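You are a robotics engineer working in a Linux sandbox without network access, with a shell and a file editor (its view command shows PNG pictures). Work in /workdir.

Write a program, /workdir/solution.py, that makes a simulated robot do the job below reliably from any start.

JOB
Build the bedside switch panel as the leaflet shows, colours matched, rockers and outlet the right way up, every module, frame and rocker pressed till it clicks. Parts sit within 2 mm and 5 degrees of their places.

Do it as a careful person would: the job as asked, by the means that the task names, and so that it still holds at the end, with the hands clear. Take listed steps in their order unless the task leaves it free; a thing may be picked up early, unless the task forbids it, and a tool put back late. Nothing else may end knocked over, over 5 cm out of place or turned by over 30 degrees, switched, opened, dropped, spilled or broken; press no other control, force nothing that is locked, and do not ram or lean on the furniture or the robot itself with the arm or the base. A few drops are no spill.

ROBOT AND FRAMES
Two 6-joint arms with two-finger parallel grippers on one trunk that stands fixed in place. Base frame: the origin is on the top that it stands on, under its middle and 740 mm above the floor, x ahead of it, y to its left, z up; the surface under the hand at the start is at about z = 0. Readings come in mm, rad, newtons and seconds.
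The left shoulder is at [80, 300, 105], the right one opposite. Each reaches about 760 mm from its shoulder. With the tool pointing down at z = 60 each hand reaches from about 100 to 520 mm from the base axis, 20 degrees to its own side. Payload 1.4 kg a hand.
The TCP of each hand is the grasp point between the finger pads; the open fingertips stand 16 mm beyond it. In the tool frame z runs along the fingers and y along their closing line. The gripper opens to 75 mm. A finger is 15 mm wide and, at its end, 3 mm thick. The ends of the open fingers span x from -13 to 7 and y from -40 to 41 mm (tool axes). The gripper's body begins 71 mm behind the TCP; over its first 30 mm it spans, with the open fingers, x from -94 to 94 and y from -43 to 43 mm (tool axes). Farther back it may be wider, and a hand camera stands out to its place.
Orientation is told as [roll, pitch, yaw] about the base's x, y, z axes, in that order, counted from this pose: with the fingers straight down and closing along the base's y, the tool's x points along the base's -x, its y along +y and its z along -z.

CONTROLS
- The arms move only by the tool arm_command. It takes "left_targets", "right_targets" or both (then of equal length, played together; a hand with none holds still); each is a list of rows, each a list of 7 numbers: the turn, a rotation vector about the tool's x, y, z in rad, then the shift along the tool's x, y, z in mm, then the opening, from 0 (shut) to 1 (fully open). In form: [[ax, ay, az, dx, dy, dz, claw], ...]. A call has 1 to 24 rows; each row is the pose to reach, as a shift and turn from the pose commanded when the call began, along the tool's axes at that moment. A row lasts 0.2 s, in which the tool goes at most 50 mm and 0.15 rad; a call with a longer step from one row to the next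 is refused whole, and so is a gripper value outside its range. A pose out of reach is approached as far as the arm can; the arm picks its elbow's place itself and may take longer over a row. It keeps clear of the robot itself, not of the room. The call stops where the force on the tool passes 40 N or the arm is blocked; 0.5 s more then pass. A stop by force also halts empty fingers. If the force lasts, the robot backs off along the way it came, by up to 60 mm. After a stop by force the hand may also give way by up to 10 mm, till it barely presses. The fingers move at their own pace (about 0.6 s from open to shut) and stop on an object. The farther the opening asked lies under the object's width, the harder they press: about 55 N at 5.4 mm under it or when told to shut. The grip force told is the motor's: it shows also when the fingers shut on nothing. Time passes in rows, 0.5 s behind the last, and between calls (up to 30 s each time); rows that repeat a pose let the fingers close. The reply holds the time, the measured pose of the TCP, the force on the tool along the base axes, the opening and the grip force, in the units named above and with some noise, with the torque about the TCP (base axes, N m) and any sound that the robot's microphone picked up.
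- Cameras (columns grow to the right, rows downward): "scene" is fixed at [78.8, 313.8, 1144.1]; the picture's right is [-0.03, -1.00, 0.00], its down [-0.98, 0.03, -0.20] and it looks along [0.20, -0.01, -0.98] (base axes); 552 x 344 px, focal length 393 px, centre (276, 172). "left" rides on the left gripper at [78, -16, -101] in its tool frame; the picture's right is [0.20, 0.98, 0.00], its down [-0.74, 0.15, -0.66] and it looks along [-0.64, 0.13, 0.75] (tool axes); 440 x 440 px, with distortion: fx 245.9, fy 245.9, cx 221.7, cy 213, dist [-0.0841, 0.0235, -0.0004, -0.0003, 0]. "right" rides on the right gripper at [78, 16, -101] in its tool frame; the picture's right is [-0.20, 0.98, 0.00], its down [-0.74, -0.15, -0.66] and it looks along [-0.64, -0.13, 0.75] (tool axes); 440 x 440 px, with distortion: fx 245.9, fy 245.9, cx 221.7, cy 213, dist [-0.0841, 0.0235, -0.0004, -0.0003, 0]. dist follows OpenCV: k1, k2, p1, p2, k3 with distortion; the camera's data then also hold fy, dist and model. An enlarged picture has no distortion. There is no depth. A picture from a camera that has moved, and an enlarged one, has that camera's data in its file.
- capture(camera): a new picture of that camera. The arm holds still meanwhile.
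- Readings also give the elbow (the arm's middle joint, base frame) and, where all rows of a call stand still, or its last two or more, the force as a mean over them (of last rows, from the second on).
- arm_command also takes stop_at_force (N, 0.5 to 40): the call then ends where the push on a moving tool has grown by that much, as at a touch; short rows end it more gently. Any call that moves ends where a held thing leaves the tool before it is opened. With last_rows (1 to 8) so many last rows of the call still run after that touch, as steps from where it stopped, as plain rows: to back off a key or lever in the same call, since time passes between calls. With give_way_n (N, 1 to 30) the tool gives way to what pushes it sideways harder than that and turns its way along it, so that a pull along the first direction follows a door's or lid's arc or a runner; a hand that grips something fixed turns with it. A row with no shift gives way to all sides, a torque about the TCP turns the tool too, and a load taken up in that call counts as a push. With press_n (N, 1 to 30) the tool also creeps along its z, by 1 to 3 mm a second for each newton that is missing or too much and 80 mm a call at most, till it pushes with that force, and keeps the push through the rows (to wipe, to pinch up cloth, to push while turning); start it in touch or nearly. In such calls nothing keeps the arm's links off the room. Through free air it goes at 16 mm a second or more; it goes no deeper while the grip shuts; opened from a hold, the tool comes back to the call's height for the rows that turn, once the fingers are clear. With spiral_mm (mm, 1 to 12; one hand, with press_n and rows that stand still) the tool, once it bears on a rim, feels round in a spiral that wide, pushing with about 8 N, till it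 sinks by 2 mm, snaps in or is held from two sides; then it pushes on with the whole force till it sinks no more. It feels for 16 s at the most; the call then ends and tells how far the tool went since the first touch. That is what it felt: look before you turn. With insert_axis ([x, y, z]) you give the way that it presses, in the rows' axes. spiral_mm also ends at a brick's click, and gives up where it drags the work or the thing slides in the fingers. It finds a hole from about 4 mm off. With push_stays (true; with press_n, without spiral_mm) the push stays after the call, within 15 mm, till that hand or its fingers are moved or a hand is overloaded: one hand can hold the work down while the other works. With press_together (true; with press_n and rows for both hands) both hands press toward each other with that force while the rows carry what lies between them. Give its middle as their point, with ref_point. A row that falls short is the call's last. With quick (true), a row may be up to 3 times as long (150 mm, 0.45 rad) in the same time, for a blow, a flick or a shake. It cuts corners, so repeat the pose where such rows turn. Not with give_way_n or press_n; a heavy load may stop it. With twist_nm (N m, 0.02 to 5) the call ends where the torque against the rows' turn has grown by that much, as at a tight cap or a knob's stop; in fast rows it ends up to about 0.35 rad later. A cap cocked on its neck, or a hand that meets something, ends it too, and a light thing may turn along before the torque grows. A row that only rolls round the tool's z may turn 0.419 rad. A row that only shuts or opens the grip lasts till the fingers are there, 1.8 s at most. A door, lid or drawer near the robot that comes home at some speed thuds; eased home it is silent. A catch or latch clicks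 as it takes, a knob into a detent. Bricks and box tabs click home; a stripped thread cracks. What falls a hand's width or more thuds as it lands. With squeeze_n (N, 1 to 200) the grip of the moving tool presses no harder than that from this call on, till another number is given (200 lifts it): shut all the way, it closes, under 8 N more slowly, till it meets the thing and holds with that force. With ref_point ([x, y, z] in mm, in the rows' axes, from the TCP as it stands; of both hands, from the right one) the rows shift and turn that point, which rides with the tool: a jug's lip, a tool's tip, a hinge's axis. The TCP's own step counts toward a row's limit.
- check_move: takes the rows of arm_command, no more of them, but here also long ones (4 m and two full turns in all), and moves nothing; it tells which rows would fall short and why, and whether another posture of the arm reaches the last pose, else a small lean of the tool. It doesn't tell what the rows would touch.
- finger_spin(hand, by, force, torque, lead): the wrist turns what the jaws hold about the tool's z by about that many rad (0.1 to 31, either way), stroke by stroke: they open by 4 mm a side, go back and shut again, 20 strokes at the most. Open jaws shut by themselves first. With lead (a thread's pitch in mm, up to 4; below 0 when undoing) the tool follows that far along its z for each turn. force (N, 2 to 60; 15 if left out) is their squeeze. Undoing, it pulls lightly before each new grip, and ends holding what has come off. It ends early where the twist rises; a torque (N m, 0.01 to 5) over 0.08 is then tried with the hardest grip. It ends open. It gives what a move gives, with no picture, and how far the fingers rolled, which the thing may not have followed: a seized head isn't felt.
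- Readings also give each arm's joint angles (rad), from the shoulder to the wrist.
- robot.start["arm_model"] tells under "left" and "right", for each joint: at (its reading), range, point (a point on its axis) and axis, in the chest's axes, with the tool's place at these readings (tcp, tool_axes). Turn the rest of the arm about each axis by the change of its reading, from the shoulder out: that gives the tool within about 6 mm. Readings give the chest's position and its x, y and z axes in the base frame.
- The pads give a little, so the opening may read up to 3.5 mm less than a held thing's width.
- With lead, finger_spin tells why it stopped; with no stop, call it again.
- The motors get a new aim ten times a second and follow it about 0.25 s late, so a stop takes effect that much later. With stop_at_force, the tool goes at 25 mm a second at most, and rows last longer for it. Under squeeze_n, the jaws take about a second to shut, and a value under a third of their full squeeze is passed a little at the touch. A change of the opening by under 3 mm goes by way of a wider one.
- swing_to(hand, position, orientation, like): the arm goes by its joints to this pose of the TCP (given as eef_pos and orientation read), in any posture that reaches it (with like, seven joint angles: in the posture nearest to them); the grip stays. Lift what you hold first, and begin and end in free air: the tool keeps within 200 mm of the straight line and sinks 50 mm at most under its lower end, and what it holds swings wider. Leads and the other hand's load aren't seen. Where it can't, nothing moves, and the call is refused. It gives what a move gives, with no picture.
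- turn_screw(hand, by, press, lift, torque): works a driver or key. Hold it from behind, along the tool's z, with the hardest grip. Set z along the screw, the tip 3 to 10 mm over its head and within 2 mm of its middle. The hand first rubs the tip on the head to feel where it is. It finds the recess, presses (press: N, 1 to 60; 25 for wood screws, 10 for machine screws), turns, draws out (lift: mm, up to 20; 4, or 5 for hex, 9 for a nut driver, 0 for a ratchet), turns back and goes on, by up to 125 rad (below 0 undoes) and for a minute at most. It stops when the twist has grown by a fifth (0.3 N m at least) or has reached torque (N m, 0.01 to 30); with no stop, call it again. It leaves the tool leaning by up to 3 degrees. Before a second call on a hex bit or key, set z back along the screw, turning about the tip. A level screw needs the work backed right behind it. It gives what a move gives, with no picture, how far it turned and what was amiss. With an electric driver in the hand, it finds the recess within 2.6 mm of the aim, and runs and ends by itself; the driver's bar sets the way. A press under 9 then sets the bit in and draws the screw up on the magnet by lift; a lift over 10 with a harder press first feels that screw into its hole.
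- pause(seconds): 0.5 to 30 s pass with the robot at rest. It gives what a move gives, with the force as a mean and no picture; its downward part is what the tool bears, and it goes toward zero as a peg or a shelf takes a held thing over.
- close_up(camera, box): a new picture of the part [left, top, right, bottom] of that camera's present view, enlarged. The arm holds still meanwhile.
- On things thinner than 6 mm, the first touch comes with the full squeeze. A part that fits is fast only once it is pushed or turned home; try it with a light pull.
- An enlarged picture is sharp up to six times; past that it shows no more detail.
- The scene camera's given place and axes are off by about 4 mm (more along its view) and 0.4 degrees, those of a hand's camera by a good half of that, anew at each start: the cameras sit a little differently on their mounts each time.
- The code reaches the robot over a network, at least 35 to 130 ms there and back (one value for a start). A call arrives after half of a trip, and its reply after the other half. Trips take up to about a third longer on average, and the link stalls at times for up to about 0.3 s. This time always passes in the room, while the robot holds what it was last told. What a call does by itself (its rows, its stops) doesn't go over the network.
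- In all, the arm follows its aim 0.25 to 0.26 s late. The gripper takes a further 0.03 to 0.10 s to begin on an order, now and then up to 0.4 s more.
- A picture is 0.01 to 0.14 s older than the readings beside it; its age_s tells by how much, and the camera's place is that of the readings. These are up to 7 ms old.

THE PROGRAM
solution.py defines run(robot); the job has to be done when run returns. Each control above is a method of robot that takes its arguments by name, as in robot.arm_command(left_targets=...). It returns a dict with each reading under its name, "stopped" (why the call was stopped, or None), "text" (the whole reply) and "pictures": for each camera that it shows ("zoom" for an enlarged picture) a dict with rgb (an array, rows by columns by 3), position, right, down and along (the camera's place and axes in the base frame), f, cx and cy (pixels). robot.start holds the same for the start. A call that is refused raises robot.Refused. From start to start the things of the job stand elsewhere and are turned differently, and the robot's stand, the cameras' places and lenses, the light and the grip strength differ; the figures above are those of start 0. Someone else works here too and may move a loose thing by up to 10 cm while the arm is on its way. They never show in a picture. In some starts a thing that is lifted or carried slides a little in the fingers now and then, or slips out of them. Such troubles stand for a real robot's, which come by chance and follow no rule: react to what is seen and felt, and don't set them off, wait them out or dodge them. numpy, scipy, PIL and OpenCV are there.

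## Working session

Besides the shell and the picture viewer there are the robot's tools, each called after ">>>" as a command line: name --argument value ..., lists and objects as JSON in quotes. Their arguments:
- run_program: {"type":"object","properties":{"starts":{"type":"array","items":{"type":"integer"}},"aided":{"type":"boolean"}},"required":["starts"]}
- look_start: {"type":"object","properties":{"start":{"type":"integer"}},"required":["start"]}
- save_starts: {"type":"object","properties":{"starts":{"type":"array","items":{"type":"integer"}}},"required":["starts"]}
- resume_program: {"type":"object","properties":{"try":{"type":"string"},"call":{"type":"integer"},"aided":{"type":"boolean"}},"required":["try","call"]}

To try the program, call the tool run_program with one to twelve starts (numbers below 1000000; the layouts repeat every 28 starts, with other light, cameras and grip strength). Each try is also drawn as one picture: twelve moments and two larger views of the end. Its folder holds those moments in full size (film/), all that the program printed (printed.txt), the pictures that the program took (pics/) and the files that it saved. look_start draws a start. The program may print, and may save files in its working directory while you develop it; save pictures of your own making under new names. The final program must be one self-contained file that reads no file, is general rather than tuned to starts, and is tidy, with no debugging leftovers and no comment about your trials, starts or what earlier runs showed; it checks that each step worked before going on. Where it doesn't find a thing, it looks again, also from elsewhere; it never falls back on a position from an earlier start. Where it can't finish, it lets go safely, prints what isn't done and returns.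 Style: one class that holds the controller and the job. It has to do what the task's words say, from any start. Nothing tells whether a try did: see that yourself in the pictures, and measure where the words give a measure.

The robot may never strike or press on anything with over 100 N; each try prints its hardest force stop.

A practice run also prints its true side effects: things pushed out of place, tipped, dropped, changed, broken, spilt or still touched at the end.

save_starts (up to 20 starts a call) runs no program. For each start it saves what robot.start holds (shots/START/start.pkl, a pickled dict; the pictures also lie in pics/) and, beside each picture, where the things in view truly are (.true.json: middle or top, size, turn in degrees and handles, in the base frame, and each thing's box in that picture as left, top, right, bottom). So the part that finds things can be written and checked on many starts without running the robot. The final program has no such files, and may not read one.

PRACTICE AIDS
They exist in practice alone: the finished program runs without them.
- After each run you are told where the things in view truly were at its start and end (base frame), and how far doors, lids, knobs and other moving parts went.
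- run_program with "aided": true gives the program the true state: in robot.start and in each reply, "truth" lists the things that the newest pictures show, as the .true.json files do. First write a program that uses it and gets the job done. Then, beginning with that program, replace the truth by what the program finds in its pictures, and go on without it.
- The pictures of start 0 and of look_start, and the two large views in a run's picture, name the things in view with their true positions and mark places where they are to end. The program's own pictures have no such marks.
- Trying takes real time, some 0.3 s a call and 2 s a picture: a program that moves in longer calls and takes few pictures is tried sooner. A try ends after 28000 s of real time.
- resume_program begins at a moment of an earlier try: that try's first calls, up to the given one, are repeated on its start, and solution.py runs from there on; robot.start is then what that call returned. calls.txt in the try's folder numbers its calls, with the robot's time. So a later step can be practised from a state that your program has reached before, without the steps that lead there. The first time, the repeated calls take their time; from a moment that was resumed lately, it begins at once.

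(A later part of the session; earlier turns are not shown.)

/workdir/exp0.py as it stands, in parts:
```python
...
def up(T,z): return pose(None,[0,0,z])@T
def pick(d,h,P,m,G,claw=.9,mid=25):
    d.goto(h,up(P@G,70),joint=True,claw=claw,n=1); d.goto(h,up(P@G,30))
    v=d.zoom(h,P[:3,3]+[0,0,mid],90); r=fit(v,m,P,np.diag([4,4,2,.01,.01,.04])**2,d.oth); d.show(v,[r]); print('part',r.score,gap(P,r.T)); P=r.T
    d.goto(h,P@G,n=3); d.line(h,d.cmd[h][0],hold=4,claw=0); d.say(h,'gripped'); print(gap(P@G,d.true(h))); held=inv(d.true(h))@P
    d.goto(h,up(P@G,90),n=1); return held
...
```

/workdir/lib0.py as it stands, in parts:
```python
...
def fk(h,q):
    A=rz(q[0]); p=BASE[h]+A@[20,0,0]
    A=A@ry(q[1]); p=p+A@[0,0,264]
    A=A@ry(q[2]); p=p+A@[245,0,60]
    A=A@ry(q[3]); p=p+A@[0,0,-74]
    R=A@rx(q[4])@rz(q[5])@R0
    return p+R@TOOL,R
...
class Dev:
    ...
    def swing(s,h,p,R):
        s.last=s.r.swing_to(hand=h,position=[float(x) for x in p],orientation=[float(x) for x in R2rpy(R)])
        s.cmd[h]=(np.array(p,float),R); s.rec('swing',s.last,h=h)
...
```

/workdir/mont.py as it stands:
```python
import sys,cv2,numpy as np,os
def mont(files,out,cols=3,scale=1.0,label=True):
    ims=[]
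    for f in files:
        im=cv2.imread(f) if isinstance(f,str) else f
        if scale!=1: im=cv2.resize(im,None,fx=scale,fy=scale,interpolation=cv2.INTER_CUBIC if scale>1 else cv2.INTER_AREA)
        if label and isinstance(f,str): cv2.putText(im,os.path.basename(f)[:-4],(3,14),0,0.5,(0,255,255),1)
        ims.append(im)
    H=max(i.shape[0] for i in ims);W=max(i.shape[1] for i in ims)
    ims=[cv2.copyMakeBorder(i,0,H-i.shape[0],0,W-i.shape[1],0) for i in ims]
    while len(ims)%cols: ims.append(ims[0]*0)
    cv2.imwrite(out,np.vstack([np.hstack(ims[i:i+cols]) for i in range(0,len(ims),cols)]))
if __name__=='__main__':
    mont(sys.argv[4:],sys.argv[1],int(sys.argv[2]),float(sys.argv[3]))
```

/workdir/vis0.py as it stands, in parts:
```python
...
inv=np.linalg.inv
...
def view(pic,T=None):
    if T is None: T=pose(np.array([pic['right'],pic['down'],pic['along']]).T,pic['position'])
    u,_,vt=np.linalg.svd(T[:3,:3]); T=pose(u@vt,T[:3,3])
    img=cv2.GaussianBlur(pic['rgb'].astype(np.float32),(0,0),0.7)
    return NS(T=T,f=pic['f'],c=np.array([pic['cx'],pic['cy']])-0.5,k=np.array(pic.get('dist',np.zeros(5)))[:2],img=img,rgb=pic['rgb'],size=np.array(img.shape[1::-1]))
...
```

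```bash
cd /workdir
mkdir -p src && cat > src/p1.py <<'E'
"""Builds the bedside switch panel: six modules, four cover frames, five rockers.

Lengths are in mm, angles in rad, forces in N. A pose is a 4 x 4 matrix in the base frame. A part's
own frame has its origin in the middle of its underside, y toward the panel's upper edge and z up.
"""
from types import SimpleNamespace as Record

import cv2
import numpy as np
from numpy.linalg import inv, norm
from scipy.spatial import ConvexHull
from scipy.spatial.transform import Rotation

# ---------------------------------------------------------------------------------------- geometry

QUARTER = np.pi / 2
UP = np.array([0.0, 0.0, 1.0])


def rx(a):
    c, s = np.cos(a), np.sin(a)
    return np.array([[1, 0, 0], [0, c, -s], [0, s, c]])


def ry(a):
    c, s = np.cos(a), np.sin(a)
    return np.array([[c, 0, s], [0, 1, 0], [-s, 0, c]])


def rz(a):
    c, s = np.cos(a), np.sin(a)
    return np.array([[c, -s, 0], [s, c, 0], [0, 0, 1]])


def unit(a):
    return a / np.maximum(norm(a, axis=-1, keepdims=True), 1e-9)


def pose(turn=None, place=(0, 0, 0)):
    T = np.eye(4)
    T[:3, 3] = place
    if turn is not None:
        T[:3, :3] = turn
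    return T


def flat(x, y, yaw=0.0, z=0.0):
    """The pose of something that stands upright."""
    return pose(rz(yaw), (x, y, z))


def yaw_of(T):
    return np.arctan2(T[1, 0] - T[0, 1], T[0, 0] + T[1, 1])


def lifted(T, height):
    return pose(place=height * UP) @ T


def apply(T, points):
    return np.asarray(points, float) @ T[:3, :3].T + T[:3, 3]


def nudge(T, step):
    """T shifted by step[:3] and turned about its origin by step[3:], both in the outer frame."""
    return pose(Rotation.from_rotvec(step[3:]).as_matrix() @ T[:3, :3], T[:3, 3] + step[:3])


def gap(A, B):
    """The step that nudges A onto B."""
    return np.r_[B[:3, 3] - A[:3, 3], Rotation.from_matrix(B[:3, :3] @ A[:3, :3].T).as_rotvec()]


def spread(T, shift, turn, pivot=None):
    """Covariance of a step of T: deviations along and about T's own axes, turning about pivot."""
    K = np.kron(np.eye(2), T[:3, :3])
    if pivot is not None:
        K[:3, 3:] = np.cross(T[:3, :3].T, T[:3, 3] - pivot).T
    return K @ np.diag(np.r_[np.ones(3) * shift, np.ones(3) * turn] ** 2) @ K.T


# -------------------------------------------------------------------------------------- kinematics

HANDS = ("left", "right")
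SIDE = {"left": 1, "right": -1}
ROOT = {hand: np.array([60.0, 300.0 * SIDE[hand], 105.0]) for hand in HANDS}
DOWN = np.diag([-1.0, 1.0, -1.0])
UPPER_ARM, FOREARM, WRIST = 264.0, np.array([245.0, 0.0, 60.0]), 74.0
TOOL = np.array([44.0, 0.0, 166.3])
LOWEST = np.array([-2.58, -1.535, 0.035 - QUARTER, -1.535 - QUARTER, -1.535, -2.059])
HIGHEST = np.array([2.58, 2.059, 3.054 - QUARTER, 1.535 - QUARTER, 1.535, 2.059])
STIFFNESS = np.array([80.0, 80.0, 80.0, 10.0, 10.0, 10.0]) * 1000  # N mm / rad
STRAIGHT = np.arctan2(FOREARM[2], FOREARM[0]) - QUARTER  # the elbow's angle when stretched
OPEN = 75.0
TIP = np.array([[-3.7, 0.0, 15.5], [6.8, 0.0, 15.5]])  # the corners of a fingertip


def chain(hand, q):
    """Forward kinematics: a point on each joint's axis, the axes, and the tool's pose."""
    yaw = rz(q[0])
    upper, fore, wrist = (yaw @ ry(a) for a in np.cumsum(q[1:4]))
    tool = wrist @ rx(q[4]) @ rz(q[5]) @ DOWN
    links = [ROOT[hand], 20 * yaw[:, 0], UPPER_ARM * upper[:, 2], fore @ FOREARM,
             -WRIST * wrist[:, 2], np.zeros(3)]
    points = np.cumsum(links, axis=0)
    axes = np.array([UP, yaw[:, 1], yaw[:, 1], yaw[:, 1], wrist[:, 0], -tool[:, 2]])
    return Record(points=points, axes=axes, tool=pose(tool, points[5] + tool @ TOOL))


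def solve(hand, T):
    """Inverse kinematics with the elbow up; None where the pose is too far away."""
    w = T[:3, 3] - T[:3, :3] @ TOOL - ROOT[hand]
    yaw = np.arctan2(w[1], w[0])
    M = rz(-yaw) @ T[:3, :3] @ DOWN
    pitch = np.arctan2(M[0, 2], M[2, 2])
    r, z = np.hypot(w[0], w[1]) - 20 + WRIST * np.sin(pitch), w[2] + WRIST * np.cos(pitch)
    c = (UPPER_ARM ** 2 + r * r + z * z - FOREARM @ FOREARM) / (2 * UPPER_ARM * np.hypot(r, z))
    if abs(c) > 1:
        return None
    shoulder = QUARTER - np.arctan2(z, r) - np.arccos(c)
    fore = STRAIGHT + QUARTER - np.arctan2(z - UPPER_ARM * np.cos(shoulder),
                                           r - UPPER_ARM * np.sin(shoulder))
    return np.array([yaw, shoulder, fore - shoulder, pitch - fore,
                     np.arcsin(np.clip(-M[1, 2], -1, 1)), np.arctan2(M[1, 0], M[1, 1])])


def slack(q):
    """How far the nearest joint is from its end, or the elbow from being too straight."""
    return -1.0 if q is None else min((q - LOWEST).min(), (HIGHEST - q).min(), q[2] - STRAIGHT - 0.2)


def gravity_load(hand, q):
    """The arm's own weight on its shoulder and elbow, in N m, less that of a middling posture."""
    arm = chain(hand, q)
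    p = arm.points
    centres = np.array([(p[1] + p[2]) / 2, (p[2] + p[3]) / 2, (p[3] + p[4]) / 2, p[4],
                        p[4] + 70 * arm.tool[:3, 2]])
    weights = np.array([1.2, 1.0, 0.45, 0.4, 0.8]) * 9.81e-3
    out = rz(q[0])[:, 0]
    return np.array([weights @ (centres - p[1]) @ out - 7.0, weights[1:] @ (centres[1:] - p[2]) @ out - 5.0])


def finger_edges(width):
    """Cross-sections of both fingers in the tool frame, from the tip to the root."""
    rows = [(13.4, -3.7, 0.0, 6.8, 1.7), (2.0, -14.5, 0.0, 6.9, 3.9),
            (-13.9, -29.1, 0.8, 6.8, 6.8), (-42.0, -53.7, 2.4, 7.2, 18.3)]
    return np.array([[[(x, side * (width / 2 + y), z) for x, y in
                       ((far, inner), (near, inner), (near, outer), (far, outer))]
                      for z, far, inner, near, outer in rows] for side in (-1, 1)])


def hand_balls(hand, width):
    """Balls (x, y, z, radius) in the tool frame that outline the gripper and its camera."""
    rings = finger_edges(width)
    fingers = np.concatenate([rings, (rings[:, 1:] + rings[:, :-1]) / 2], axis=1)[:, :, 2:].reshape(-1, 3)
    balls = [(*p, 2) for p in fingers]
    for side in (-1, 1):
        balls += [(x, side * (width / 2 + 16), -54, 11) for x in (-83, -55, -27, 0)]
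        balls += [(x, side * 35, -72, 11) for x in (-83, -40, 0)]
    return np.array(balls + [(-44, 0, -105, 34), (88, -16 * SIDE[hand], -106, 20),
                             (45, -8 * SIDE[hand], -115, 8)], float)


def arm_balls(hand, q, tool_balls):
    """Balls that outline the wrist with what it carries, and balls that outline the long links."""
    arm = chain(hand, q)
    p = arm.points
    wrist = np.r_[np.c_[apply(arm.tool, tool_balls[:, :3]), tool_balls[:, 3]],
                  [(*p[4], 34), (*(p[4] + 60 * arm.axes[4]), 34), (*p[3], 32)]]
    links = np.r_[np.linspace(p[0] - 90 * UP, p[0], 4), np.linspace(p[1], p[2], 8)]
    return wrist, np.c_[links, np.full(len(links), 42)]


def ball_distance(a, b):
    return (norm(a[:, None, :3] - b[:, :3], axis=2) - a[:, 3:] - b[:, 3]).min()


def block_distance(balls, T, size):
    """The least distance between balls and a block of this size that stands at pose T."""
    inside = np.abs(apply(inv(T), balls[:, :3]) - size[2] / 2 * UP) - np.asarray(size) / 2
    return (norm(np.maximum(inside, 0), axis=1) + np.minimum(inside.max(axis=1), 0) - balls[:, 3]).min()


E
cat > src/p2.py <<'E'
# ------------------------------------------------------------------------------ shapes of the kit

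COLOURS = {"wood": (150, 100, 58), "steel": (135, 130, 115), "base": (85, 28, 18),
           "cream": (195, 180, 135), "white": (200, 185, 155), "black": (28, 22, 16),
           "red": (175, 45, 32), "green": (62, 120, 55), "blue": (60, 90, 130),
           "yellow": (190, 135, 28), "grey": (92, 88, 76), "finger": (42, 36, 30)}
MATERIALS = list(COLOURS)
LOG_COLOURS = np.log(np.array(list(COLOURS.values())) + 8.0)

BOX_SIZE = (380.0, 120.0, 52.0)
PLATE = 52.0
GANGS = (-129.0, -43.0, 43.0, 129.0)
SLOTS = {"red": GANGS[0] - 11.4, "green": GANGS[0] + 11.4, "blue": GANGS[1] - 11.4,
         "yellow": GANGS[1] + 11.4, "grey": GANGS[2], "outlet": GANGS[3]}


def rect(x, y, width, length, turn=0.0):
    corners = np.array([[-1, -1], [1, -1], [1, 1], [-1, 1]]) * [width / 2, length / 2]
    return corners @ rz(turn)[:2, :2].T + [x, y]


def prism(outline, bottom, top, colour, rounding=0.0):
    """A convex solid: its bounding planes and its edges. With top == bottom it is a print."""
    low = np.c_[outline, np.full(len(outline), bottom)]
    high = np.c_[outline, np.full(len(outline), max(top, bottom + 0.05))]
    after = np.roll(np.arange(len(low)), -1)
    normals = unit(np.cross(high[after] - high, UP))
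    planes = np.r_[np.c_[normals, -(normals * high).sum(axis=1)],
                   [(0, 0, 1, -high[0, 2]), (0, 0, -1, bottom)]]
    edges = list(zip(high, high[after], normals + UP))
    if top > bottom:
        edges += zip(low, low[after], normals - UP)
        edges += zip(low[after], high[after], normals + normals[after])
    return Record(planes=planes, colour=MATERIALS.index(colour),
                  edges=[(a, b, -0.29 * rounding * out) for a, b, out in edges])


def convex(points, colour, edges=()):
    return Record(planes=np.unique(ConvexHull(points).equations.round(5), axis=0),
                  colour=MATERIALS.index(colour), edges=[(a, b, np.zeros(3)) for a, b in edges])


def shape(solids):
    """Solids packed for ray casting, with points along their edges one millimetre apart."""
    rows = [np.r_[a + t * unit(b - a), unit(b - a), inset] for solid in solids
            for a, b, inset in solid.edges for t in np.arange(1.2, norm(b - a) - 1.0)]
    rows = np.array(rows).reshape(-1, 9)
    return Record(planes=np.concatenate([s.planes for s in solids]),
                  counts=[len(s.planes) for s in solids], colours=[s.colour for s in solids],
                  points=rows[:, :3], tangents=rows[:, 3:6], insets=rows[:, 6:])


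def joined(placed):
    """One shape from several (shape, pose) pairs."""
    def gather(pick):
        return np.concatenate([pick(m, T) for m, T in placed])
    return Record(planes=gather(lambda m, T: m.planes @ inv(T)), counts=gather(lambda m, T: m.counts),
                  colours=gather(lambda m, T: m.colours), points=gather(lambda m, T: apply(T, m.points)),
                  tangents=gather(lambda m, T: m.tangents @ T[:3, :3].T),
                  insets=gather(lambda m, T: m.insets @ T[:3, :3].T))


def box_shape():
    length, width, base, hole = 346.4, 88.2, 20.0, 40.5
    holes = [(x, 42.3 if x in GANGS else 19.7) for x in SLOTS.values()]
    cuts = [-length / 2] + [x + side * w / 2 for x, w in holes for side in (-1, 1)] + [length / 2]
    solids = [prism(rect(0, side * (width + hole) / 4, length, (width - hole) / 2), base, PLATE, "steel", 0.3)
              for side in (-1, 1)]
    solids += [prism(rect((a + b) / 2, 0, b - a, hole), base, PLATE, "steel", 0.3)
               for a, b in zip(cuts[::2], cuts[1::2])]
    solids += [prism(rect(x, 0, w, hole), base, PLATE - 27, "steel") for x, w in holes]
    solids += [prism(rect(x, -31.5, 15.75, 8.75), PLATE, PLATE, colour)
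               for colour, x in SLOTS.items() if colour in COLOURS]
    return shape(solids + [prism(rect(0, 0, 378.5, 119), 0, base, "base", 1.5),
                           prism(rect(0, -52, 101, 11.8), base, base, "cream")])


def module_shape(colour, width):
    return shape([prism(rect(0, 0, width - 4, 39.4), 0, 24, "black"),
                  prism(rect(0, 0, width, 45), 24, 32, colour, 0.6),
                  prism(rect(0, 0, 10.2, 24.3), 32, 36, "white", 0.6)])


def outlet_shape():
    slots = ((6.35, 11, 0), (-6.35, 11, 0), (0, -2, 0), (7, -13, 0.525), (-7, -13, -0.525))
    return shape([prism(rect(0, 0, 41, 39.4), 0, 24, "black"), prism(rect(0, 0, 45, 45), 24, 37, "cream", 0.6)]
                 + [prism(rect(x, y, 2, 7, turn), 37, 37, "black") for x, y, turn in slots])


def frame_shape():
    outer, inner = rect(0, 0, 84, 84), rect(0, 0, 46, 46)
    return shape([prism(np.array([outer[k - 1], outer[k], inner[k], inner[k - 1]]), 0, 12, "cream", 1.0)
                  for k in range(4)])


def rocker_shape(colour, width):
    return shape([prism(rect(0, 0, width, 44), 0, 10, "cream", 0.6),
                  prism(rect(0, 10.75, width - 2.5, 20.5), 10, 10, colour)])


def finger_shape(width):
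    solids = [convex([(x, y, z) for x in (-90, 25) for y in (-70, 70) for z in (-42, -95)], "finger")]
    for rings in finger_edges(width):
        for k, (a, b) in enumerate(zip(rings, rings[1:])):
            edges = [(a[0], b[0]), (a[2], b[2])] + [(a[0], a[1]), (a[1], a[2])] * (k == 0)
            solids.append(convex(np.r_[a, b], "finger", edges))
    return shape(solids)


def kit():
    """The parts in the leaflet's order.

    size: its outline; face: the height of the face that is pressed; seat: its pose in the box;
    turns: the quarter turns that leave it the same; entry: the depth to which it sinks into its
    place; tip: the height of the fingertips on it when gripped; span: their distance when pressing.
    """
    def part(name, kind, colour, model, size, face, seat, turns, entry, tip, span):
        return Record(name=name, kind=kind, colour=colour, shape=model, size=size, face=face,
                      seat=flat(seat[0], 0, 0, PLATE + seat[1]), turns=turns, entry=entry, tip=tip,
                      span=span, pose=None, seated=False)

    widths = {colour: 45.0 if x in GANGS else 22.0 for colour, x in SLOTS.items() if colour in COLOURS}
    parts = [part(f"{colour} module", "module", colour, module_shape(colour, width), (width, 45, 36), 32,
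                  (SLOTS[colour], -24), (0, 2), 24, 26, 31) for colour, width in widths.items()]
    parts += [part("outlet", "module", "cream", outlet_shape(), (45, 45, 37), 37,
                   (SLOTS["outlet"], -24), (0,), 24, 27, 31)]
    frame = frame_shape()
    parts += [part(f"frame {k + 1}", "frame", "cream", frame, (84, 84, 12), 12,
                   (x, 0), (0, 1, 2, 3), 13, 6, 63) for k, x in enumerate(GANGS)]
    parts += [part(f"{colour} rocker", "rocker", colour, rocker_shape(colour, width), (width, 44, 10), 10,
                   (SLOTS[colour], 8), (0,), 4, 4.5, 22) for colour, width in widths.items()]
    return parts


E
cat > src/p3.py <<'E'
# ------------------------------------------------------------------------------------------ vision

def camera_pose(picture):
    axes = np.array([picture["right"], picture["down"], picture["along"]], float).T
    return pose(Rotation.from_matrix(axes).as_matrix(), picture["position"])


def make_view(picture, T):
    """A picture with its lens data, taken from pose T."""
    rgb = np.asarray(picture["rgb"], np.float32)
    return Record(T=T, f=picture["f"], centre=np.array([picture["cx"], picture["cy"]]) - 0.5,
                  k=np.array(picture.get("dist", (0, 0)))[:2], rgb=rgb,
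                  image=cv2.GaussianBlur(rgb, (0, 0), 0.7), size=np.array(rgb.shape[1::-1]))


def project(view, points):
    X = (points - view.T[:3, 3]) @ view.T[:3, :3]
    x = X[..., :2] / np.maximum(X[..., 2:], 1)
    r2 = np.minimum((x * x).sum(axis=-1, keepdims=True), 3)
    return x * (1 + view.k[0] * r2 + view.k[1] * r2 * r2) * view.f + view.centre


def within(view, pixels, border):
    return ((pixels > border) & (pixels < view.size - 1 - border)).all(axis=-1)


def sample(image, pixels):
    maps = pixels.astype(np.float32).reshape(len(pixels), -1, 2)
    values = cv2.remap(image, maps[..., 0], maps[..., 1], cv2.INTER_LINEAR, borderMode=cv2.BORDER_REPLICATE)
    return values.reshape(pixels.shape[:-1] + image.shape[2:])


def cast(scene, origin, targets):
    """Depth, material and surface normal where rays toward the targets meet a shape."""
    planes, first = scene.planes, np.r_[0, np.cumsum(scene.counts)[:-1]]
    slope = unit(targets - origin) @ planes[:, :3].T
    slope[np.abs(slope) < 1e-9] = 1e-9
    t = -(planes[:, :3] @ origin + planes[:, 3]) / slope
    inward = np.where(slope < 0, t, -1e9)
    enter = np.maximum.reduceat(inward, first, axis=1)
    leave = np.minimum.reduceat(np.where(slope > 0, t, 1e9), first, axis=1)
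    enter = np.where((enter < leave) & (enter > 0), enter, 1e6)
    depth = enter.min(axis=1)
    face = np.abs(inward - depth[:, None]).argmin(axis=1)
    return depth, np.where(depth < 1e6, scene.colours[enter.argmin(axis=1)], 0), planes[face, :3]


def thinned(index, limit):
    return index[np.linspace(0, len(index) - 1, limit).astype(int)] if len(index) > limit else index


def visible_edges(view, model, T, others, limit):
    """The model's edge points that should show, the way across each, and the colour step there."""
    scene, eye = joined([(model, T)] + others), view.T[:3, 3]
    points = apply(T, model.points)
    index = thinned(np.flatnonzero(within(view, project(view, points), 4)), 4 * limit)
    index = index[cast(scene, eye, points[index])[0] > norm(points[index] - eye, axis=1) - 0.3]
    points, tangents = points[index], model.tangents[index] @ T[:3, :3].T
    rays = unit(points - eye)
    across = unit(np.cross(tangents, rays))
    depth_a, colour_a, normal_a = cast(scene, eye, points + 0.4 * across)
    depth_b, colour_b, normal_b = cast(scene, eye, points - 0.4 * across)
    real = (colour_a != colour_b) | ((normal_a * normal_b).sum(axis=1) < 0.9) | (np.abs(depth_a - depth_b) > 5)
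    keep = thinned(np.flatnonzero(real & (np.abs((tangents * rays).sum(axis=1)) < 0.95)), limit)
    return index[keep], across[keep], LOG_COLOURS[colour_a[keep]] - LOG_COLOURS[colour_b[keep]]


def edge_candidates(view, pixels, normals, contrast, reach):
    """Offsets and weights of the likeliest edges along each normal, given the colour step expected."""
    steps = np.arange(-reach - 1, reach + 1.01, 0.5)
    sideways = np.array([-1.5, 0, 1.5])[:, None] * np.c_[-normals[:, 1], normals[:, 0]][:, None, None]
    colour = sample(view.image, (pixels[:, None] + steps[:, None] * normals[:, None])[:, :, None] + sideways)
    colour = colour.mean(axis=2)
    change = (colour[:, 4:] - colour[:, :-4]) / (cv2.blur(colour, (13, 1)) + 14)[:, 2:-2]
    light, light_step = change.mean(axis=2), contrast.mean(axis=1, keepdims=True)
    hue_step = contrast - light_step
    trust = np.clip(norm(hue_step, axis=1, keepdims=True) / 0.35, 0, 1)
    hue = ((change - light[..., None]) * unit(hue_step)[:, None]).sum(axis=2)
    contrary = (light * light_step < 0) & (np.abs(light_step) > 0.9)
    strength = np.maximum(np.abs(light) * np.where(contrary, 0.15, 1 - 0.6 * trust) + 2 * trust * hue, 0)
    sharp = np.maximum(strength - 0.5 * cv2.blur(strength, (17, 1)), 0)[:, 1:-1]
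    before, here, after = strength[:, :-2], strength[:, 1:-1], strength[:, 2:]
    weights = ((here > before) & (here >= after)) * sharp ** 2 / (sharp ** 2 + 0.05 ** 2)
    weights *= 0.6 + 0.4 * sharp / (sharp + 0.25)
    offsets = steps[3:-3] + 0.25 * np.clip((before - after) / np.minimum(before - 2 * here + after, -1e-9), -2, 2)
    best = np.argsort(-weights, axis=1)[:, :8]
    return np.take_along_axis(offsets, best, axis=1), np.take_along_axis(weights, best, axis=1)


def fit(view, model, guess, covariance, others=(), rounds=3, limit=500):
    """Lays a shape's edges on those in the picture, starting from an uncertain guess of its pose.

    Gives the pose, its covariance, and a score: about the share of the edges that were found.
    """
    T, prior, doubt, random = guess, inv(covariance), covariance, np.random.default_rng(0)
    for stage in range(rounds):
        index, across, contrast = visible_edges(view, model, T, list(others), limit)
        if len(index) < 15:
            return Record(T=guess, covariance=covariance, score=0.0)
        points = apply(T, model.points[index] + model.insets[index])
        pixels = project(view, points)
        along = unit(project(view, points + 0.2 * model.tangents[index] @ T[:3, :3].T) - pixels)
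        normals = np.c_[-along[:, 1], along[:, 0]]
        normals *= np.sign(((project(view, points + 0.2 * across) - pixels) * normals).sum(axis=1))[:, None]
        slope = np.stack([((project(view, points + 0.1 * e) - pixels) * normals).sum(axis=1) / 0.1
                          for e in np.eye(3)], axis=1)
        J = np.c_[slope, np.cross(points - T[:3, 3], slope)]
        scatter = np.sqrt(((J @ doubt) * J).sum(axis=1))
        reach = int(np.clip(2.5 * np.percentile(scatter, 80) + 3, 5, 60))
        offsets, weights = edge_candidates(view, pixels, normals, contrast, reach)
        steps, widths = np.zeros((1, 6)), (1.2, 1.0, 0.8, 0.8, 0.8)
        if stage < rounds - 1:
            width = max(1.2, 0.3 * np.median(scatter))
            steps = np.r_[steps, random.multivariate_normal(np.zeros(6), doubt, 300 if stage else 1500)]
            grid = np.arange(-reach, reach + 0.01, 0.5)
            field = (weights[:, None] * np.exp(-0.5 * ((grid[:, None] - offsets[:, None]) / width) ** 2)).max(axis=2)
            cells = np.rint((J @ steps.T + reach) * 2).astype(int).clip(0, len(grid) - 1)
            steps = steps[np.argsort(-np.take_along_axis(field, cells, axis=1).sum(axis=0))[:4 if stage else 12]]
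            widths = np.r_[np.geomspace(1.5 * width, 0.8, 8), 0.8, 0.8]
        pull, share, results = gap(T, guess), min(1.0, 40 / len(index)), []
        for step in steps:
            for width in widths:
                match = weights * np.exp(-0.5 * ((offsets - (J @ step)[:, None]) / width) ** 2)
                vote = match / (match.sum(axis=1, keepdims=True) + 0.12) * share / width ** 2
                information = (J.T * vote.sum(axis=1)) @ J
                step = np.linalg.solve(information + prior, J.T @ (vote * offsets).sum(axis=1) + prior @ pull)
            found = match.max(axis=1)
            results.append((found.mean() - 0.004 * (step - pull) @ prior @ (step - pull), step, information, found))
        _, step, information, found = max(results, key=lambda result: result[0])
        T, doubt = nudge(T, step), inv(prior + information * (0.3 if stage else 0.02))
    return Record(T=T, covariance=inv(prior + information), score=found.mean(), found=found,
                  pixels=pixels + normals * (J @ step)[:, None])


E
cat src/p1.py src/p2.py src/p3.py > core.py; export OMP_NUM_THREADS=1; cat > b6.py <<'E'
from core import *
import lib0,time
rng=np.random.default_rng(0)
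q=np.array([.3,.4,-.2,-.4,.2,.7]); c=chain('left',q); print(np.abs(c.tool-pose(lib0.fk('left',q)[1],lib0.fk('left',q)[0])).max(),solve('left',c.tool)-q, gravity_load('left',np.array([0,.449,-.248,-.178,0,0])))
# vantage study
M=pose(np.array([[0.2,.98,0],[-.74,.15,-.66],[-.64,.13,.75]]).T,[78.2,-15.7,-100.6])
best=[]
for i in range(60000):
    q=rng.uniform([0,-.7,-1,-.5,-1,-1.95],[0,.6,.6,-.12,1,1.95]); c=chain('left',q); C=c.tool@M
    if C[2,2]<-.93 and C[2,3]>380: best.append((C[2,3],q.round(2),C[:3,3].round(),C[:3,2].round(2),c.tool[:3,3].round()))
for b in sorted(best,key=lambda b:-b[0])[::max(1,len(best)//25)]: print(*b[1:])
E
python3 b6.py; python3 mont.py v/a.png 3 1 shots/{0,13,27}/pics/000_left.png
```

```text
5.684341886080802e-14 [ 0. -0.  0.  0. -0. -0.] [1.933 0.28 ]
[ 0.    0.18 -0.7  -0.13 -0.85  1.9 ] [375. 178. 544.] [ 0.29 -0.2  -0.93] [415. 147. 426.]
[ 0.    0.03 -0.36 -0.12 -0.81  1.75] [347. 172. 492.] [ 0.21 -0.13 -0.96] [375. 149. 369.]
[ 0.   -0.44  0.13 -0.23 -0.85  1.94] [251. 179. 475.] [ 0.17 -0.2  -0.96] [275. 148. 353.]
[ 0.   -0.21  0.01 -0.25 -0.86  1.83] [308. 176. 463.] [ 0.15 -0.19 -0.97] [329. 146. 340.]
[ 0.   -0.31  0.09 -0.25 -0.81  1.81] [282. 173. 457.] [ 0.18 -0.14 -0.97] [306. 150. 333.]
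[ 0.   -0.25  0.07 -0.14 -0.86  1.62] [272. 171. 449.] [ 0.15 -0.16 -0.97] [293. 145. 325.]
[ 0.    0.12 -0.34 -0.13 -0.78  1.39] [343. 166. 445.] [ 0.33 -0.06 -0.94] [386. 152. 324.]
[ 0.   -0.02 -0.07 -0.19 -0.9   1.69] [349. 174. 439.] [ 0.07 -0.2  -0.97] [359. 143. 315.]
[ 0.   -0.07 -0.12 -0.26 -0.57  1.84] [364. 169. 434.] [ 0.15  0.08 -0.98] [385. 174. 307.]
[ 0.    0.31 -0.42 -0.36 -0.79  1.79] [451. 172. 430.] [ 0.2  -0.12 -0.97] [478. 151. 306.]
[ 0.    0.09 -0.19 -0.33 -0.72  1.87] [411. 172. 426.] [ 0.1  -0.06 -0.99] [426. 159. 299.]
[ 0.   -0.01 -0.18 -0.24 -0.51  1.69] [365. 164. 421.] [ 0.22  0.18 -0.95] [395. 181. 297.]
[ 0.   -0.54  0.35 -0.21 -0.87  1.47] [185. 171. 417.] [ 0.31 -0.16 -0.93] [226. 144. 298.]
[ 0.   -0.34  0.14 -0.27 -0.56  1.68] [276. 164. 414.] [ 0.26  0.13 -0.95] [311. 175. 291.]
[ 0.    0.55 -0.74 -0.16  0.78 -1.84] [475. 433. 410.] [ 0.3   0.07 -0.95] [513. 447. 288.]
[ 0.   -0.41  0.38 -0.35 -0.91  1.59] [240. 173. 405.] [ 0.23 -0.2  -0.95] [270. 142. 285.]
[ 0.    0.09 -0.04 -0.37 -0.87  1.92] [414. 179. 404.] [-0.03 -0.21 -0.97] [412. 146. 280.]
[ 0.   -0.11  0.15 -0.34 -0.86  1.64] [328. 171. 401.] [ 0.12 -0.16 -0.97] [345. 145. 276.]
[ 0.    0.31 -0.28 -0.38 -0.94  1.55] [426. 175. 398.] [ 0.21 -0.22 -0.95] [454. 140. 278.]
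[ 0.   -0.43  0.25 -0.34 -0.45  1.81] [279. 168. 397.] [ 0.22  0.21 -0.95] [311. 190. 274.]
[ 0.   -0.15  0.2  -0.33  0.87 -1.75] [300. 429. 394.] [ 0.28  0.16 -0.94] [336. 455. 273.]
[ 0.    0.18 -0.32 -0.29 -0.37  1.79] [439. 168. 390.] [ 0.13  0.28 -0.94] [458. 199. 267.]
[ 0.    0.46 -0.49 -0.22  0.86 -1.69] [445. 430. 387.] [ 0.29  0.15 -0.94] [482. 455. 266.]
[ 0.    0.26 -0.21 -0.22  0.86 -1.78] [409. 430. 386.] [ 0.15  0.14 -0.97] [429. 454. 261.]
[ 0.    0.17 -0.18 -0.48 -0.54  1.74] [433. 165. 384.] [ 0.24  0.14 -0.96] [466. 177. 260.]
[ 0.   -0.1   0.12 -0.29 -0.71  1.49] [316. 164. 382.] [ 0.19  0.   -0.98] [342. 159. 256.]
[ 0.   -0.23  0.26 -0.32 -0.7   1.72] [313. 167. 380.] [ 0.07 -0.02 -0.99] [323. 159. 252.]
```

View /workdir/v/a.png

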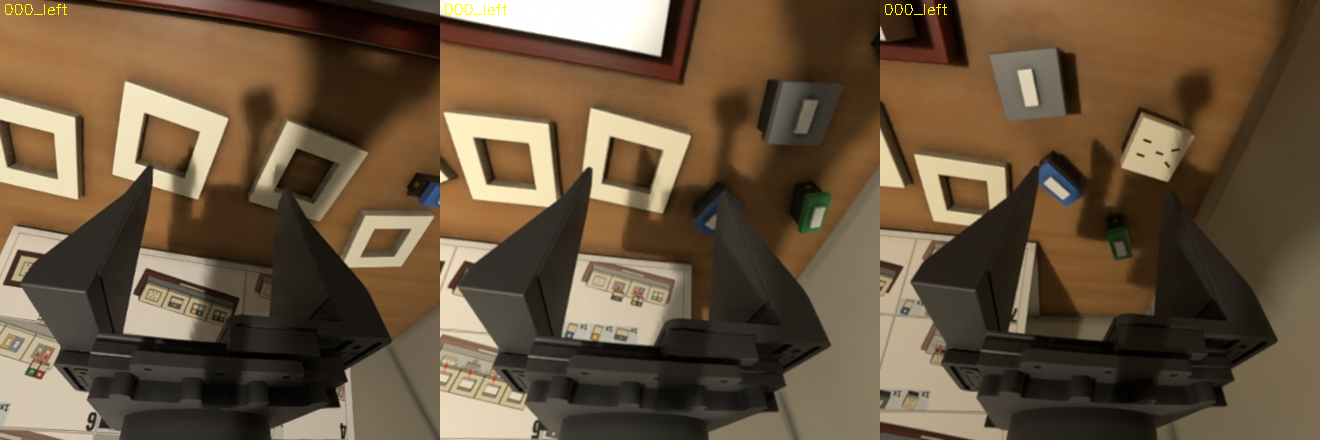

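```bash
cd /workdir && ls -la . src runs
```

```text
.:
total 29536
drwxr-xr-x  8 agent agent     4096 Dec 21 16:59 .
drwxr-xr-x 22 root  root      4096 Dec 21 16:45 ..
-rw-r--r--  1 agent agent      803 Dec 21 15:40 a1.py
-rw-r--r--  1 agent agent     1728 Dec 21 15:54 a10.py
-rw-r--r--  1 agent agent     1859 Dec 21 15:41 a2.py
-rw-r--r--  1 agent agent     2279 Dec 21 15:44 a3.py
-rw-r--r--  1 agent agent     1099 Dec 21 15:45 a4.py
-rw-r--r--  1 agent agent     2945 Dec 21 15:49 a5.py
-rw-r--r--  1 agent agent      850 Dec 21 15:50 a6.py
-rw-r--r--  1 agent agent     1203 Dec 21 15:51 a7.py
-rw-r--r--  1 agent agent     1786 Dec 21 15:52 a8.py
-rw-r--r--  1 agent agent     3618 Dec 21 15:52 a9.py
-rw-r--r--  1 agent agent      439 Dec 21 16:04 b1.py
-rw-r--r--  1 agent agent     1260 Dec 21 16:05 b2.py
-rw-r--r--  1 agent agent      513 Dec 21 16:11 b3.py
-rw-r--r--  1 agent agent     1029 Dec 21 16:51 b4.py
-rw-r--r--  1 agent agent      987 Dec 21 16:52 b5.py
-rw-r--r--  1 agent agent      705 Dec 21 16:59 b6.py
-rw-r--r--  1 agent agent 29992748 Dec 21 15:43 boxfit.pkl
-rw-r--r--  1 agent agent    22063 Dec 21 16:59 core.py
-rw-r--r--  1 agent agent     2247 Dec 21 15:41 dims.py
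-rw-r--r--  1 agent agent     1180 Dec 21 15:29 e1.py
-rw-r--r--  1 agent agent      642 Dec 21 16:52 e10.py
-rw-r--r--  1 agent agent     1341 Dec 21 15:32 e2.py
-rw-r--r--  1 agent agent     1683 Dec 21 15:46 e3.py
-rw-r--r--  1 agent agent     2483 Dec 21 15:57 e4.py
-rw-r--r--  1 agent agent     1009 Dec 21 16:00 e5.py
-rw-r--r--  1 agent agent     1896 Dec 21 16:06 e6.py
-rw-r--r--  1 agent agent      773 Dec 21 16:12 e7.py
-rw-r--r--  1 agent agent      668 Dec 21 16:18 e8.py
-rw-r--r--  1 agent agent      398 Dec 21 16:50 e9.py
-rw-r--r--  1 agent agent     9620 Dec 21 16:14 exp0.py
-rw-r--r--  1 agent agent     4518 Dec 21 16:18 lib0.py
-rwxr-xr-x  1 agent agent       97 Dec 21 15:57 mk.sh
-rw-r--r--  1 agent agent      793 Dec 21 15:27 mont.py
-rw-r--r--  1 agent agent      460 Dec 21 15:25 montage.py
drwxr-xr-x  2 agent agent     4096 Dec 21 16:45 pics
-rwxr-xr-x  1 agent agent      127 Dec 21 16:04 pr.sh
drwxr-xr-x 14 agent agent     4096 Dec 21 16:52 runs
drwxr-xr-x 30 agent agent     4096 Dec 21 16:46 shots
-rw-r--r--  1 agent agent    24008 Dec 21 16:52 solution.py
drwxr-xr-x  2 agent agent     4096 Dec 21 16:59 src
drwxr-xr-x  3 agent agent     4096 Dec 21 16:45 start0
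-rw-r--r--  1 agent agent      945 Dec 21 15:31 tools.py
drwxr-xr-x  2 agent agent     4096 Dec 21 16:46 v
-rw-r--r--  1 agent agent     9247 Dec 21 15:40 vis0.py

runs:
total 56
drwxr-xr-x 14 agent agent 4096 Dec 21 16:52 .
drwxr-xr-x  8 agent agent 4096 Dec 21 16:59 ..
drwxr-xr-x  2 agent agent 4096 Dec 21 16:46 004_start27
drwxr-xr-x  2 agent agent 4096 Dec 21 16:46 005_start27
drwxr-xr-x  2 agent agent 4096 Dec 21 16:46 006_start27
drwxr-xr-x  2 agent agent 4096 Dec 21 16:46 007_start27
drwxr-xr-x  2 agent agent 4096 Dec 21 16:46 008_start27
drwxr-xr-x  2 agent agent 4096 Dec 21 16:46 009_start27
drwxr-xr-x  2 agent agent 4096 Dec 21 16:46 010_start27
drwxr-xr-x  2 agent agent 4096 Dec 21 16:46 011_start27
drwxr-xr-x  2 agent agent 4096 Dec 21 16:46 012_start27
drwxr-xr-x  2 agent agent 4096 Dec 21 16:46 013_start27
drwxr-xr-x  4 agent agent 4096 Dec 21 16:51 014_start4
drwxr-xr-x  4 agent agent 4096 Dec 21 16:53 015_start27

src:
total 32
drwxr-xr-x 2 agent agent 4096 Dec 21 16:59 .
drwxr-xr-x 8 agent agent 4096 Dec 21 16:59 ..
-rw-r--r-- 1 agent agent 7231 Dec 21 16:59 p1.py
-rw-r--r-- 1 agent agent 6942 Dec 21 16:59 p2.py
-rw-r--r-- 1 agent agent 7890 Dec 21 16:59 p3.py
```

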